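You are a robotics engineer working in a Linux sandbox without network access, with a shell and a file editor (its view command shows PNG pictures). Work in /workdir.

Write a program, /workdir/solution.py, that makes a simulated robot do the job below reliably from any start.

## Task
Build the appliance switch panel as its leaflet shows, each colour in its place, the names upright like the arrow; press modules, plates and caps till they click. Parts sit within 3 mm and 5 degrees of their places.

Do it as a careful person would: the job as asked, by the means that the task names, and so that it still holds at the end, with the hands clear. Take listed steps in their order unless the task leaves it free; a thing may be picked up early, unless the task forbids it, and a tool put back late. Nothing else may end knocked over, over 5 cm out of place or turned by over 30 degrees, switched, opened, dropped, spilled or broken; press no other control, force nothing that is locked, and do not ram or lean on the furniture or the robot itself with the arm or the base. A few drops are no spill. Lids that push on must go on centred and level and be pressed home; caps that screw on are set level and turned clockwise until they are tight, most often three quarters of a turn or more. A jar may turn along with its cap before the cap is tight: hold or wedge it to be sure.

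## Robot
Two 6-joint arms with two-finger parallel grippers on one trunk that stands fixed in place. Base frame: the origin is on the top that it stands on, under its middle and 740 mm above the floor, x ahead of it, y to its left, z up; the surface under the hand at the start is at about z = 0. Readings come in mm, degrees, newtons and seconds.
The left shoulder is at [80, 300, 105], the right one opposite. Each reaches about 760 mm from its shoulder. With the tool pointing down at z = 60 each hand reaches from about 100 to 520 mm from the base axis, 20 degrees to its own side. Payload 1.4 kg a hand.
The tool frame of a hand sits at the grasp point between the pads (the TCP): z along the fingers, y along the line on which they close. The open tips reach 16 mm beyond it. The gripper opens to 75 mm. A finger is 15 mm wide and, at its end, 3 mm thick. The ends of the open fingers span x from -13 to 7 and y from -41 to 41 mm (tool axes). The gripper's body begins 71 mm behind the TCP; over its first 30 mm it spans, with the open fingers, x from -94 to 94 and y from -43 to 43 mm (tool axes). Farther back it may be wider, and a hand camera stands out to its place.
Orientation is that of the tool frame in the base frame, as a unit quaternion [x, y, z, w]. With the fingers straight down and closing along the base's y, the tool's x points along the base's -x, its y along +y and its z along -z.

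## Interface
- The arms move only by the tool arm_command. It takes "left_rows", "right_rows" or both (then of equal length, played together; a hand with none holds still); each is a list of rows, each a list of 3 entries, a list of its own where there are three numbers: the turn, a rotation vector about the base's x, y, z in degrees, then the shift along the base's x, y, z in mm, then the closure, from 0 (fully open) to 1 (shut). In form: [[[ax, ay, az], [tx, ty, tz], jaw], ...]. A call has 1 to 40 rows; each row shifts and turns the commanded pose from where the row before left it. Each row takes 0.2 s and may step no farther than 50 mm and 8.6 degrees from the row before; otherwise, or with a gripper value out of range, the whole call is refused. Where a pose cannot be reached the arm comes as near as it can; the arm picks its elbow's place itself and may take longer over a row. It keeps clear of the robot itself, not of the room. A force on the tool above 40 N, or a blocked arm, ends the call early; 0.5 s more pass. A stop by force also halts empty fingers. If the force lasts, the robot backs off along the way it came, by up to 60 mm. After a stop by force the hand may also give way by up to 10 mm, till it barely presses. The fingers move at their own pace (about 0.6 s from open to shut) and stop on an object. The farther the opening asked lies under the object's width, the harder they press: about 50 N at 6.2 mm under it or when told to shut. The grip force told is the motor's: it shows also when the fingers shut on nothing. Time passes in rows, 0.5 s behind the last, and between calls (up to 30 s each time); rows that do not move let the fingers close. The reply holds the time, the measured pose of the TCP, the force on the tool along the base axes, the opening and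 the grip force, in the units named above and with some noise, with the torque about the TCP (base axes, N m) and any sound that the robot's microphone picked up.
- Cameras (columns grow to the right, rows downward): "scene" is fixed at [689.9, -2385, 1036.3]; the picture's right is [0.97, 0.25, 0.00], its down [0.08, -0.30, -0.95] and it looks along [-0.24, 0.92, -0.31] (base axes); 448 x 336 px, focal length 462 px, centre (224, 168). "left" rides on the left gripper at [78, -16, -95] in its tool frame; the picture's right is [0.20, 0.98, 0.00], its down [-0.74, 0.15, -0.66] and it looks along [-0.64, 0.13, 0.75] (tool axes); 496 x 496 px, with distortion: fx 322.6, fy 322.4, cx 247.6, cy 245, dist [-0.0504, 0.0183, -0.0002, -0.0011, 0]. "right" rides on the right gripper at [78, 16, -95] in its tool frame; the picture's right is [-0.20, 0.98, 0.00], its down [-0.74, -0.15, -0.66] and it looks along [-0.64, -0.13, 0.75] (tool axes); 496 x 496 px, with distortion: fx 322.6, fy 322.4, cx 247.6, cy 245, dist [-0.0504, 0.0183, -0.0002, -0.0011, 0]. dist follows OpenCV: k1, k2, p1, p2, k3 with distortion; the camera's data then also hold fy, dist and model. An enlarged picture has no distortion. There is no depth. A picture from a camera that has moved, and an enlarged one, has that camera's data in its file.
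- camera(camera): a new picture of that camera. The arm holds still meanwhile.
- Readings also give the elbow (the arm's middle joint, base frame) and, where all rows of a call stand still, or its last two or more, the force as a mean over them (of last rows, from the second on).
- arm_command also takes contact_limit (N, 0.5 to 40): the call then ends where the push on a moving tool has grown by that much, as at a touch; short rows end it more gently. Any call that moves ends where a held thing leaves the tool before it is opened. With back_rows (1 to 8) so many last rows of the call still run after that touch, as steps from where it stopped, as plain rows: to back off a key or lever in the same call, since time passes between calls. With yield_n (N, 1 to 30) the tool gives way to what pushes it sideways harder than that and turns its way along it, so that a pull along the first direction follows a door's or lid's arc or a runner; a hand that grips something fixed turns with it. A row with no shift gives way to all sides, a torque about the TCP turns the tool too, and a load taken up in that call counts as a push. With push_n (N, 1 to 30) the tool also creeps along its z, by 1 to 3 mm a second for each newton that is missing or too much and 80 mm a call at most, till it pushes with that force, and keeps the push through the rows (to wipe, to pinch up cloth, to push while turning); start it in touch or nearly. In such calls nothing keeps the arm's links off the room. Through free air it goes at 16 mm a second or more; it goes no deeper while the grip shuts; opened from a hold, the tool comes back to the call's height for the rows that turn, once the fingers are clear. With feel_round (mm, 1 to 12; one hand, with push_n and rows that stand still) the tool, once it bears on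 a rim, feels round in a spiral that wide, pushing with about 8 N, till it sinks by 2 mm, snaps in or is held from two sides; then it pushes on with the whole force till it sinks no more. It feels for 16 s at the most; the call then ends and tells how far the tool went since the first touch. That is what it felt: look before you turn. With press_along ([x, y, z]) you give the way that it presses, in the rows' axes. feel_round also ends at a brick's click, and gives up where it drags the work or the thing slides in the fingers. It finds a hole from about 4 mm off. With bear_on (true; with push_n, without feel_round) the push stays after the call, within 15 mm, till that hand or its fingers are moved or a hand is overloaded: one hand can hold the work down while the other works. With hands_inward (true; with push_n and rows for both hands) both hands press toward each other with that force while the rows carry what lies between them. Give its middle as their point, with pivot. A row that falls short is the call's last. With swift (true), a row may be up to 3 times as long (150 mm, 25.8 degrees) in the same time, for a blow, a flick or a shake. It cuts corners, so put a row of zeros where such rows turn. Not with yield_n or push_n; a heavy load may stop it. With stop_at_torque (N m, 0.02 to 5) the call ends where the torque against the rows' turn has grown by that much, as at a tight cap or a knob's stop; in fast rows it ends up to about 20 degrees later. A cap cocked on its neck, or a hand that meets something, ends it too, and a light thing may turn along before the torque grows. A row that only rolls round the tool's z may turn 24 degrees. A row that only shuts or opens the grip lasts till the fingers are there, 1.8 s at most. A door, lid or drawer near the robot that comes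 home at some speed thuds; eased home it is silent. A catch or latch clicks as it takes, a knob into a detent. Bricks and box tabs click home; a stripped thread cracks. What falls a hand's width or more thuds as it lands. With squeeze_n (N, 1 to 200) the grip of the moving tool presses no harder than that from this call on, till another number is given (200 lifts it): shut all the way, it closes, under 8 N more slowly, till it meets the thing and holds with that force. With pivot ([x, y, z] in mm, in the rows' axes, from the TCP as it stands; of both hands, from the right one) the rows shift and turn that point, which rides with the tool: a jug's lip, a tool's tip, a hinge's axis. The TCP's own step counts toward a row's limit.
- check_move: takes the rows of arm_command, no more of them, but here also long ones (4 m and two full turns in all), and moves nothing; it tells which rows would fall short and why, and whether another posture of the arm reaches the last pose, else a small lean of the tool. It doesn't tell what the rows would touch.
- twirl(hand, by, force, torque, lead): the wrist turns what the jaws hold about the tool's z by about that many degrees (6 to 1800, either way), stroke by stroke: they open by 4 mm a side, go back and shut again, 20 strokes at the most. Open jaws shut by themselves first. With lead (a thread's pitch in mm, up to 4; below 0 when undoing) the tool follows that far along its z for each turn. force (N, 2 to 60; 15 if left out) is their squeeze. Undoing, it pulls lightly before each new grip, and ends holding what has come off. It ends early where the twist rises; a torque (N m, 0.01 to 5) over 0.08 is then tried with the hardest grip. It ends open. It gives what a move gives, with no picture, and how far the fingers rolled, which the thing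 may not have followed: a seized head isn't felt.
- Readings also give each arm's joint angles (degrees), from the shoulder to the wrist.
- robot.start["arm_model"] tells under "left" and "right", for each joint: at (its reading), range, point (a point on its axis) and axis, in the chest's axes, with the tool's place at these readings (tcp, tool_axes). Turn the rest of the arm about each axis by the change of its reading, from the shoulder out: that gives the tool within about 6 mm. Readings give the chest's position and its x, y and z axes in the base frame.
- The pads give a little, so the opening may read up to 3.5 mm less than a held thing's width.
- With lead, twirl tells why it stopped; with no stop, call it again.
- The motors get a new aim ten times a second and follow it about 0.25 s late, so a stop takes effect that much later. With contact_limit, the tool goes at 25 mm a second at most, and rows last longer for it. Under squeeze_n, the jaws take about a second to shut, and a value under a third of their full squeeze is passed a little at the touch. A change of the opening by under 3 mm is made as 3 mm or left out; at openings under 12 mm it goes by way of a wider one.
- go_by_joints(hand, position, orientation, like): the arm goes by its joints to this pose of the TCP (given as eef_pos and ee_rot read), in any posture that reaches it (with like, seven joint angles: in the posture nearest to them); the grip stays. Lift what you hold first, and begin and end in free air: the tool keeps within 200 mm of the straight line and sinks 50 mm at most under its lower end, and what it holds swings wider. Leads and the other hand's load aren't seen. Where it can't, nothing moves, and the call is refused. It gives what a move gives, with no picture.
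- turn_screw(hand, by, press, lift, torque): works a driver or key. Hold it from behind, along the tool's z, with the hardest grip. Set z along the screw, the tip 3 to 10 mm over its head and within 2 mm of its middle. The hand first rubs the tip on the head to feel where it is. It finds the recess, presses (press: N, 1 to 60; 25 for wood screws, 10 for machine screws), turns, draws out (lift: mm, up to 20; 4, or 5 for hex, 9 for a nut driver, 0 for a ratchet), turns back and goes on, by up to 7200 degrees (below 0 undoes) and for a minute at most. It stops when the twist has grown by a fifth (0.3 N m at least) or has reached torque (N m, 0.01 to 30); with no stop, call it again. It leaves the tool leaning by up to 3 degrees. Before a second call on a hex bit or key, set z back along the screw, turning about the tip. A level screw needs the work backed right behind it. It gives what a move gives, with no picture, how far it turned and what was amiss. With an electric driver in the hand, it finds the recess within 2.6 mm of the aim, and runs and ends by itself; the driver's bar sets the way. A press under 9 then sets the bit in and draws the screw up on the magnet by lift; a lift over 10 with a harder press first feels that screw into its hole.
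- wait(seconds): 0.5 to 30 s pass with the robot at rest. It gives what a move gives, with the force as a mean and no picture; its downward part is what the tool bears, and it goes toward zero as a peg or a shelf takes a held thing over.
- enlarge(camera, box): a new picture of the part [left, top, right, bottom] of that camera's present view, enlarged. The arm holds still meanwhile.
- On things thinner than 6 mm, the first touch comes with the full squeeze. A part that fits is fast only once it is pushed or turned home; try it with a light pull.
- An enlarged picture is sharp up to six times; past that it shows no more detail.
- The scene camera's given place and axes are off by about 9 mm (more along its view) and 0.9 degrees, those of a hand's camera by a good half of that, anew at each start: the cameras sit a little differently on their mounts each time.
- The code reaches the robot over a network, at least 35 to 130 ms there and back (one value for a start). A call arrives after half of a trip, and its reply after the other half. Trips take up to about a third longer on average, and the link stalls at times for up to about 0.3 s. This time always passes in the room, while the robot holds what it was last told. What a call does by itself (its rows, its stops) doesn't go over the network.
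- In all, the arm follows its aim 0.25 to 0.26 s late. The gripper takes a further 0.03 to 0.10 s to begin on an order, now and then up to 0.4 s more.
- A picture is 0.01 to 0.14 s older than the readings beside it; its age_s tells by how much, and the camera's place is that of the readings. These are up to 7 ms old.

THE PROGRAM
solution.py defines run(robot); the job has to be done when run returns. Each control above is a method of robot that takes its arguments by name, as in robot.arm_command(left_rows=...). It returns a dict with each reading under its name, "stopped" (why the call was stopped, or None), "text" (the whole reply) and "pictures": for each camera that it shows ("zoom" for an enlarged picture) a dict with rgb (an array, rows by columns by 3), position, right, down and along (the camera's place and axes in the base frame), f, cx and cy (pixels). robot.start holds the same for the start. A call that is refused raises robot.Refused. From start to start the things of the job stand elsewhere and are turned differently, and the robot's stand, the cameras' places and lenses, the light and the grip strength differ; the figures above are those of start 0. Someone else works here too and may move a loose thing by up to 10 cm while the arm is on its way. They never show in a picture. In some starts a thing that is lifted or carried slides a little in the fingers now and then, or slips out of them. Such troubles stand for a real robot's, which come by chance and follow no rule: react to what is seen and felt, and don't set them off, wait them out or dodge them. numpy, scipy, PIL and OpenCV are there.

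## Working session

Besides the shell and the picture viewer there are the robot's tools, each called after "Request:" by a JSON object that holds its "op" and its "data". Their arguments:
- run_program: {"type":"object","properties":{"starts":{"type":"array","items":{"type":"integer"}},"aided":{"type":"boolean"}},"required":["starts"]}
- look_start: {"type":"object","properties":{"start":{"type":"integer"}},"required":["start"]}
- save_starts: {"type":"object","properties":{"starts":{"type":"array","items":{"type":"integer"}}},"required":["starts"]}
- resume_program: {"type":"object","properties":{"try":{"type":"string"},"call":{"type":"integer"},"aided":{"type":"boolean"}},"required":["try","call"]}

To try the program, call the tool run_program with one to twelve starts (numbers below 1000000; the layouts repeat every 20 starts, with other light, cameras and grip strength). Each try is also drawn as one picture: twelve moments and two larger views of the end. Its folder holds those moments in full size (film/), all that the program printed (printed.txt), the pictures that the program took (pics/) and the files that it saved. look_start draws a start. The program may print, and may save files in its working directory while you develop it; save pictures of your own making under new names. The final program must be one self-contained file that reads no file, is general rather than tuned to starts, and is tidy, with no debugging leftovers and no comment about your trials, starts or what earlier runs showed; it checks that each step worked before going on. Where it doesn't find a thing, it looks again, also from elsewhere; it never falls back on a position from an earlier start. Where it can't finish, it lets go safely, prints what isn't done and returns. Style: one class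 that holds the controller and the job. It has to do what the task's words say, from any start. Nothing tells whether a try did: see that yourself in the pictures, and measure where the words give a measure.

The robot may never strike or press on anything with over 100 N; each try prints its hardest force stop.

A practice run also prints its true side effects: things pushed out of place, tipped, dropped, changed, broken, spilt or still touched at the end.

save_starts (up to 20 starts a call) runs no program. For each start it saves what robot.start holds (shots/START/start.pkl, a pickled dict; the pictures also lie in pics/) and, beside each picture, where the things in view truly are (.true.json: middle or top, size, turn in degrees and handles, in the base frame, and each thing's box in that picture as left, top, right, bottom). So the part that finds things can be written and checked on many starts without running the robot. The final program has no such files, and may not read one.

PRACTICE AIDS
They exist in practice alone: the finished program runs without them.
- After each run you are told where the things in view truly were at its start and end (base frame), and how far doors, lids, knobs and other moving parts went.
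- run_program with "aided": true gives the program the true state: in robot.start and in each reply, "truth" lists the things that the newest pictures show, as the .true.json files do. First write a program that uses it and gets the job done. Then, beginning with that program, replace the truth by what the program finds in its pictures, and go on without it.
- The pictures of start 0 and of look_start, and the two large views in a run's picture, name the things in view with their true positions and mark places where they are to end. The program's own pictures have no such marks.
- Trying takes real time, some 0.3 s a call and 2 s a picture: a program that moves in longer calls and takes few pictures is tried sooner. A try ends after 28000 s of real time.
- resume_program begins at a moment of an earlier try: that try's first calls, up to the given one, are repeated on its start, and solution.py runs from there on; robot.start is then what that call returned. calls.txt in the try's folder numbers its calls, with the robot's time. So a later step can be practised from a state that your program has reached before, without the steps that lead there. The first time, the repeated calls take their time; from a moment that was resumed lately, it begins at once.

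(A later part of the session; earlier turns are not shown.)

View /tmp/m.png

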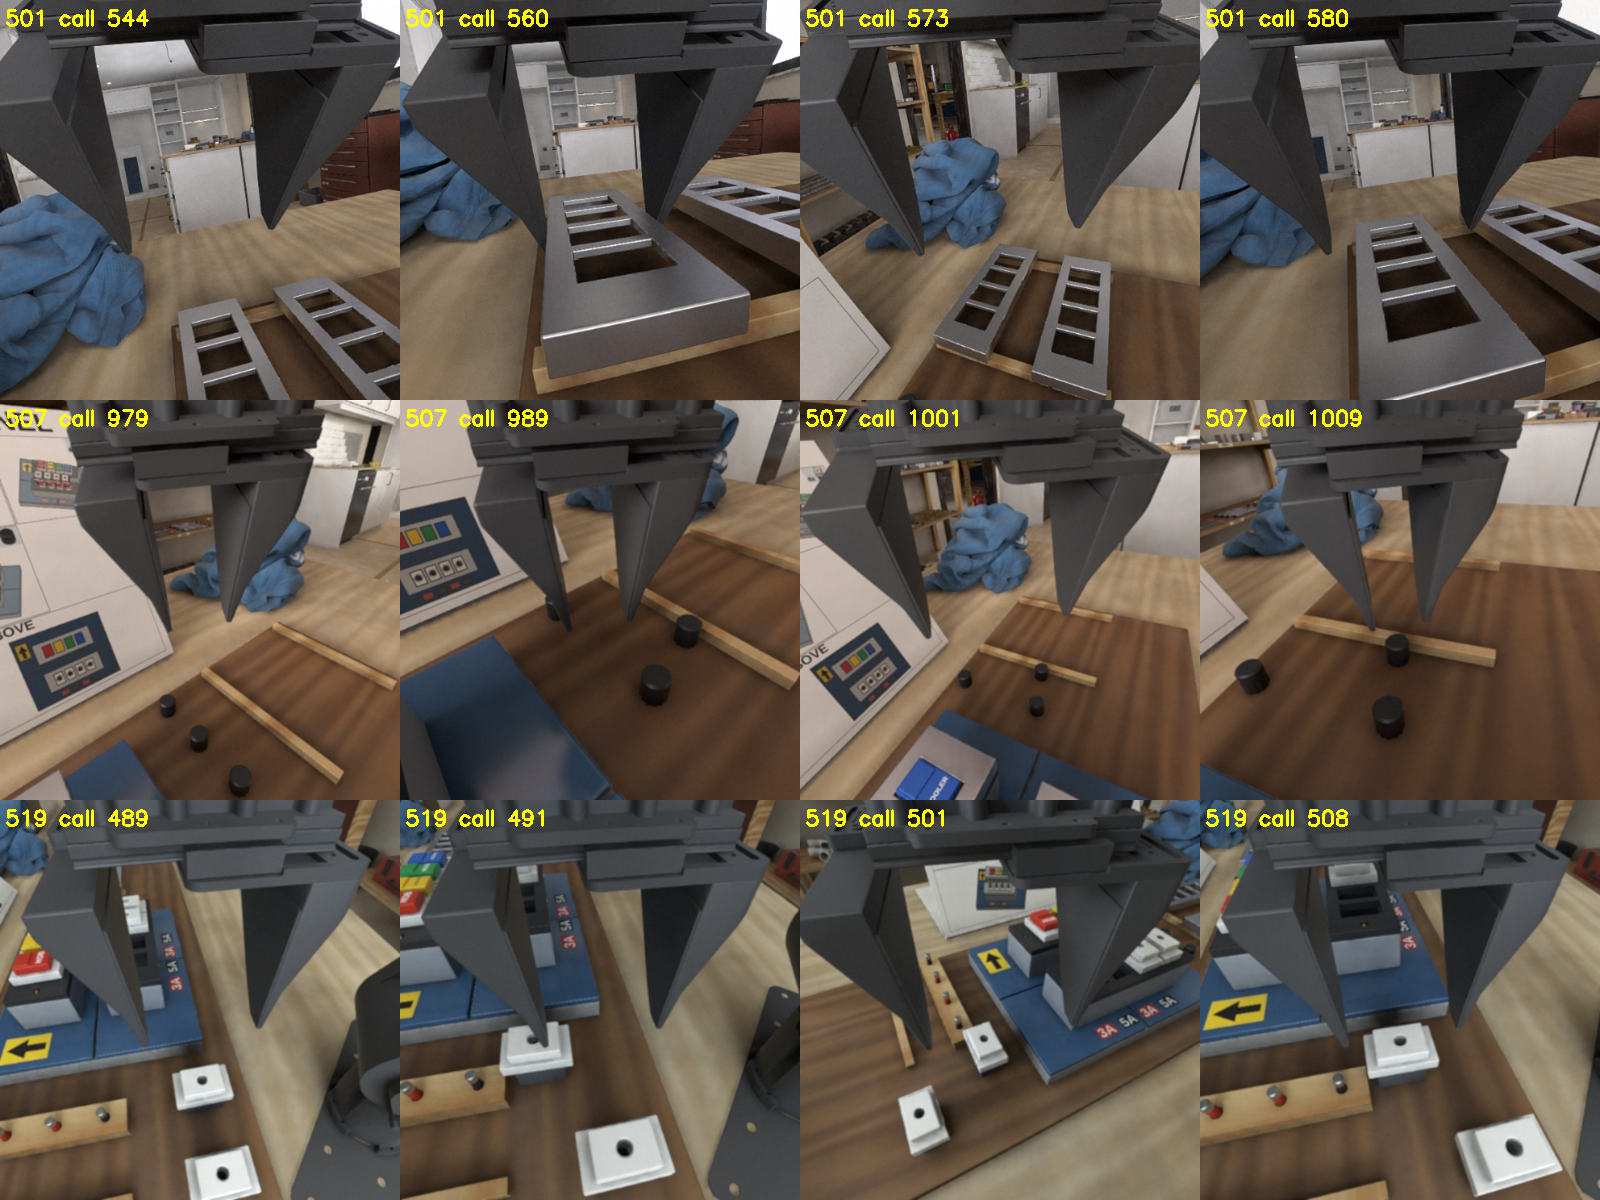

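View /tmp/m2.png

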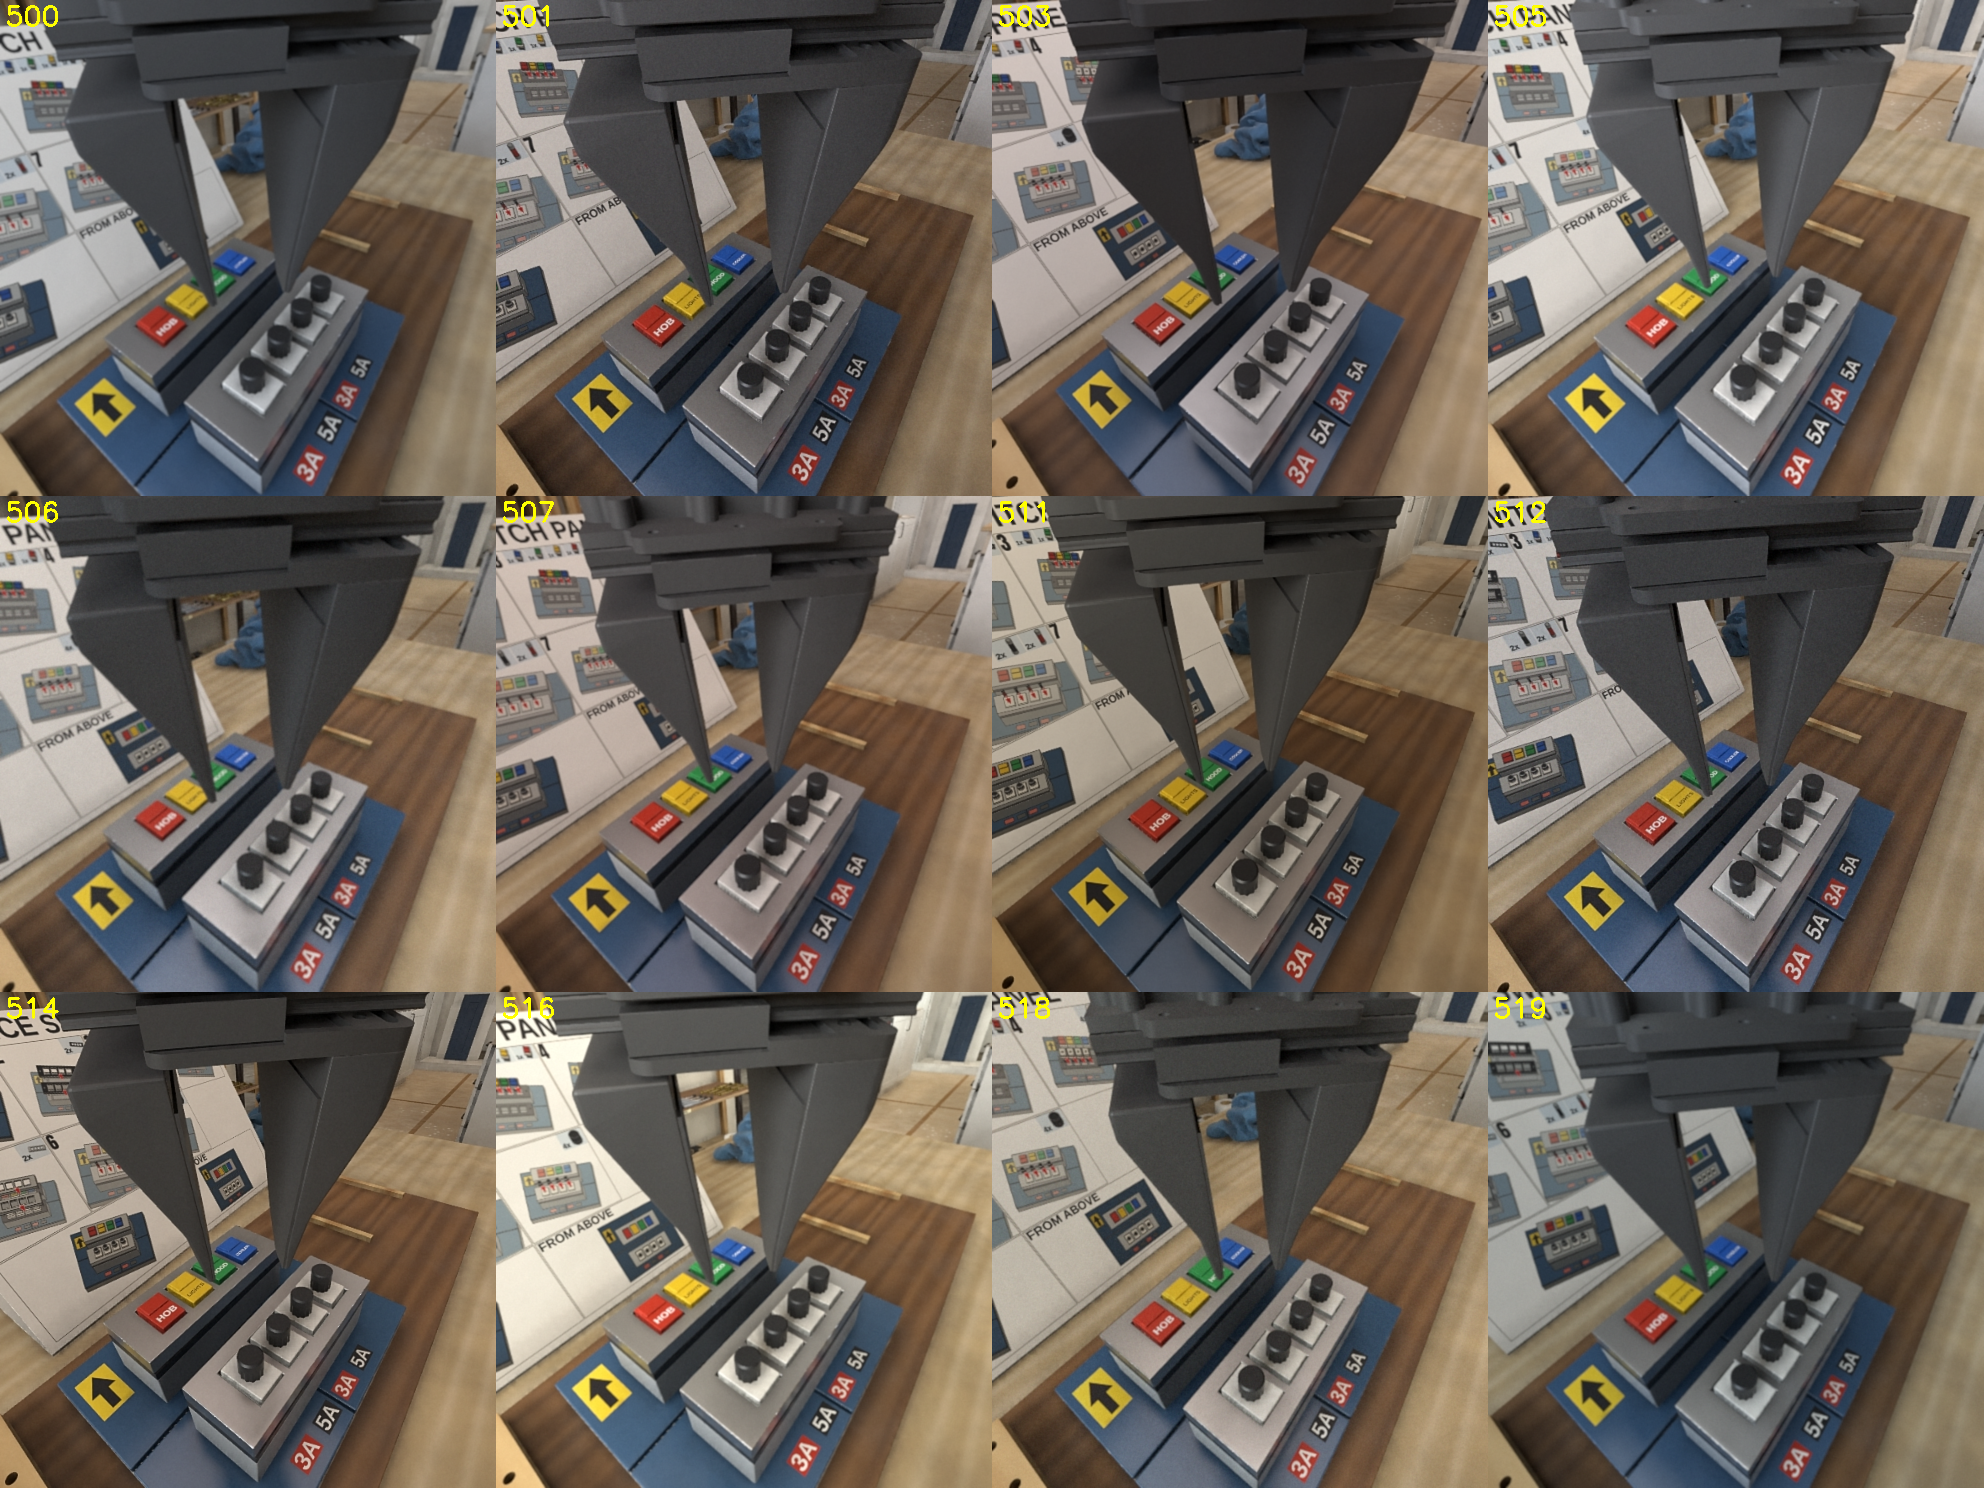

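```bash
cd /workdir; cmp solution.py old/v036/solution.py && echo same; sed -n 556,568p runs/036_start501/calls.txt; cat runs/036_*/printed.txt | sort | uniq -c
```

```text
same
556 660.1 s camera
557 661.8 s arm_command
558 661.9 s camera
559 664.1 s arm_command
560 664.2 s camera
561 666.4 s arm_command
562 669.4 s arm_command
563 671.5 s wait
564 673.4 s arm_command
565 674.6 s arm_command
566 674.7 s check_move
567 680.1 s arm_command
568 680.9 s go_by_joints
     12 The panel is built.
```

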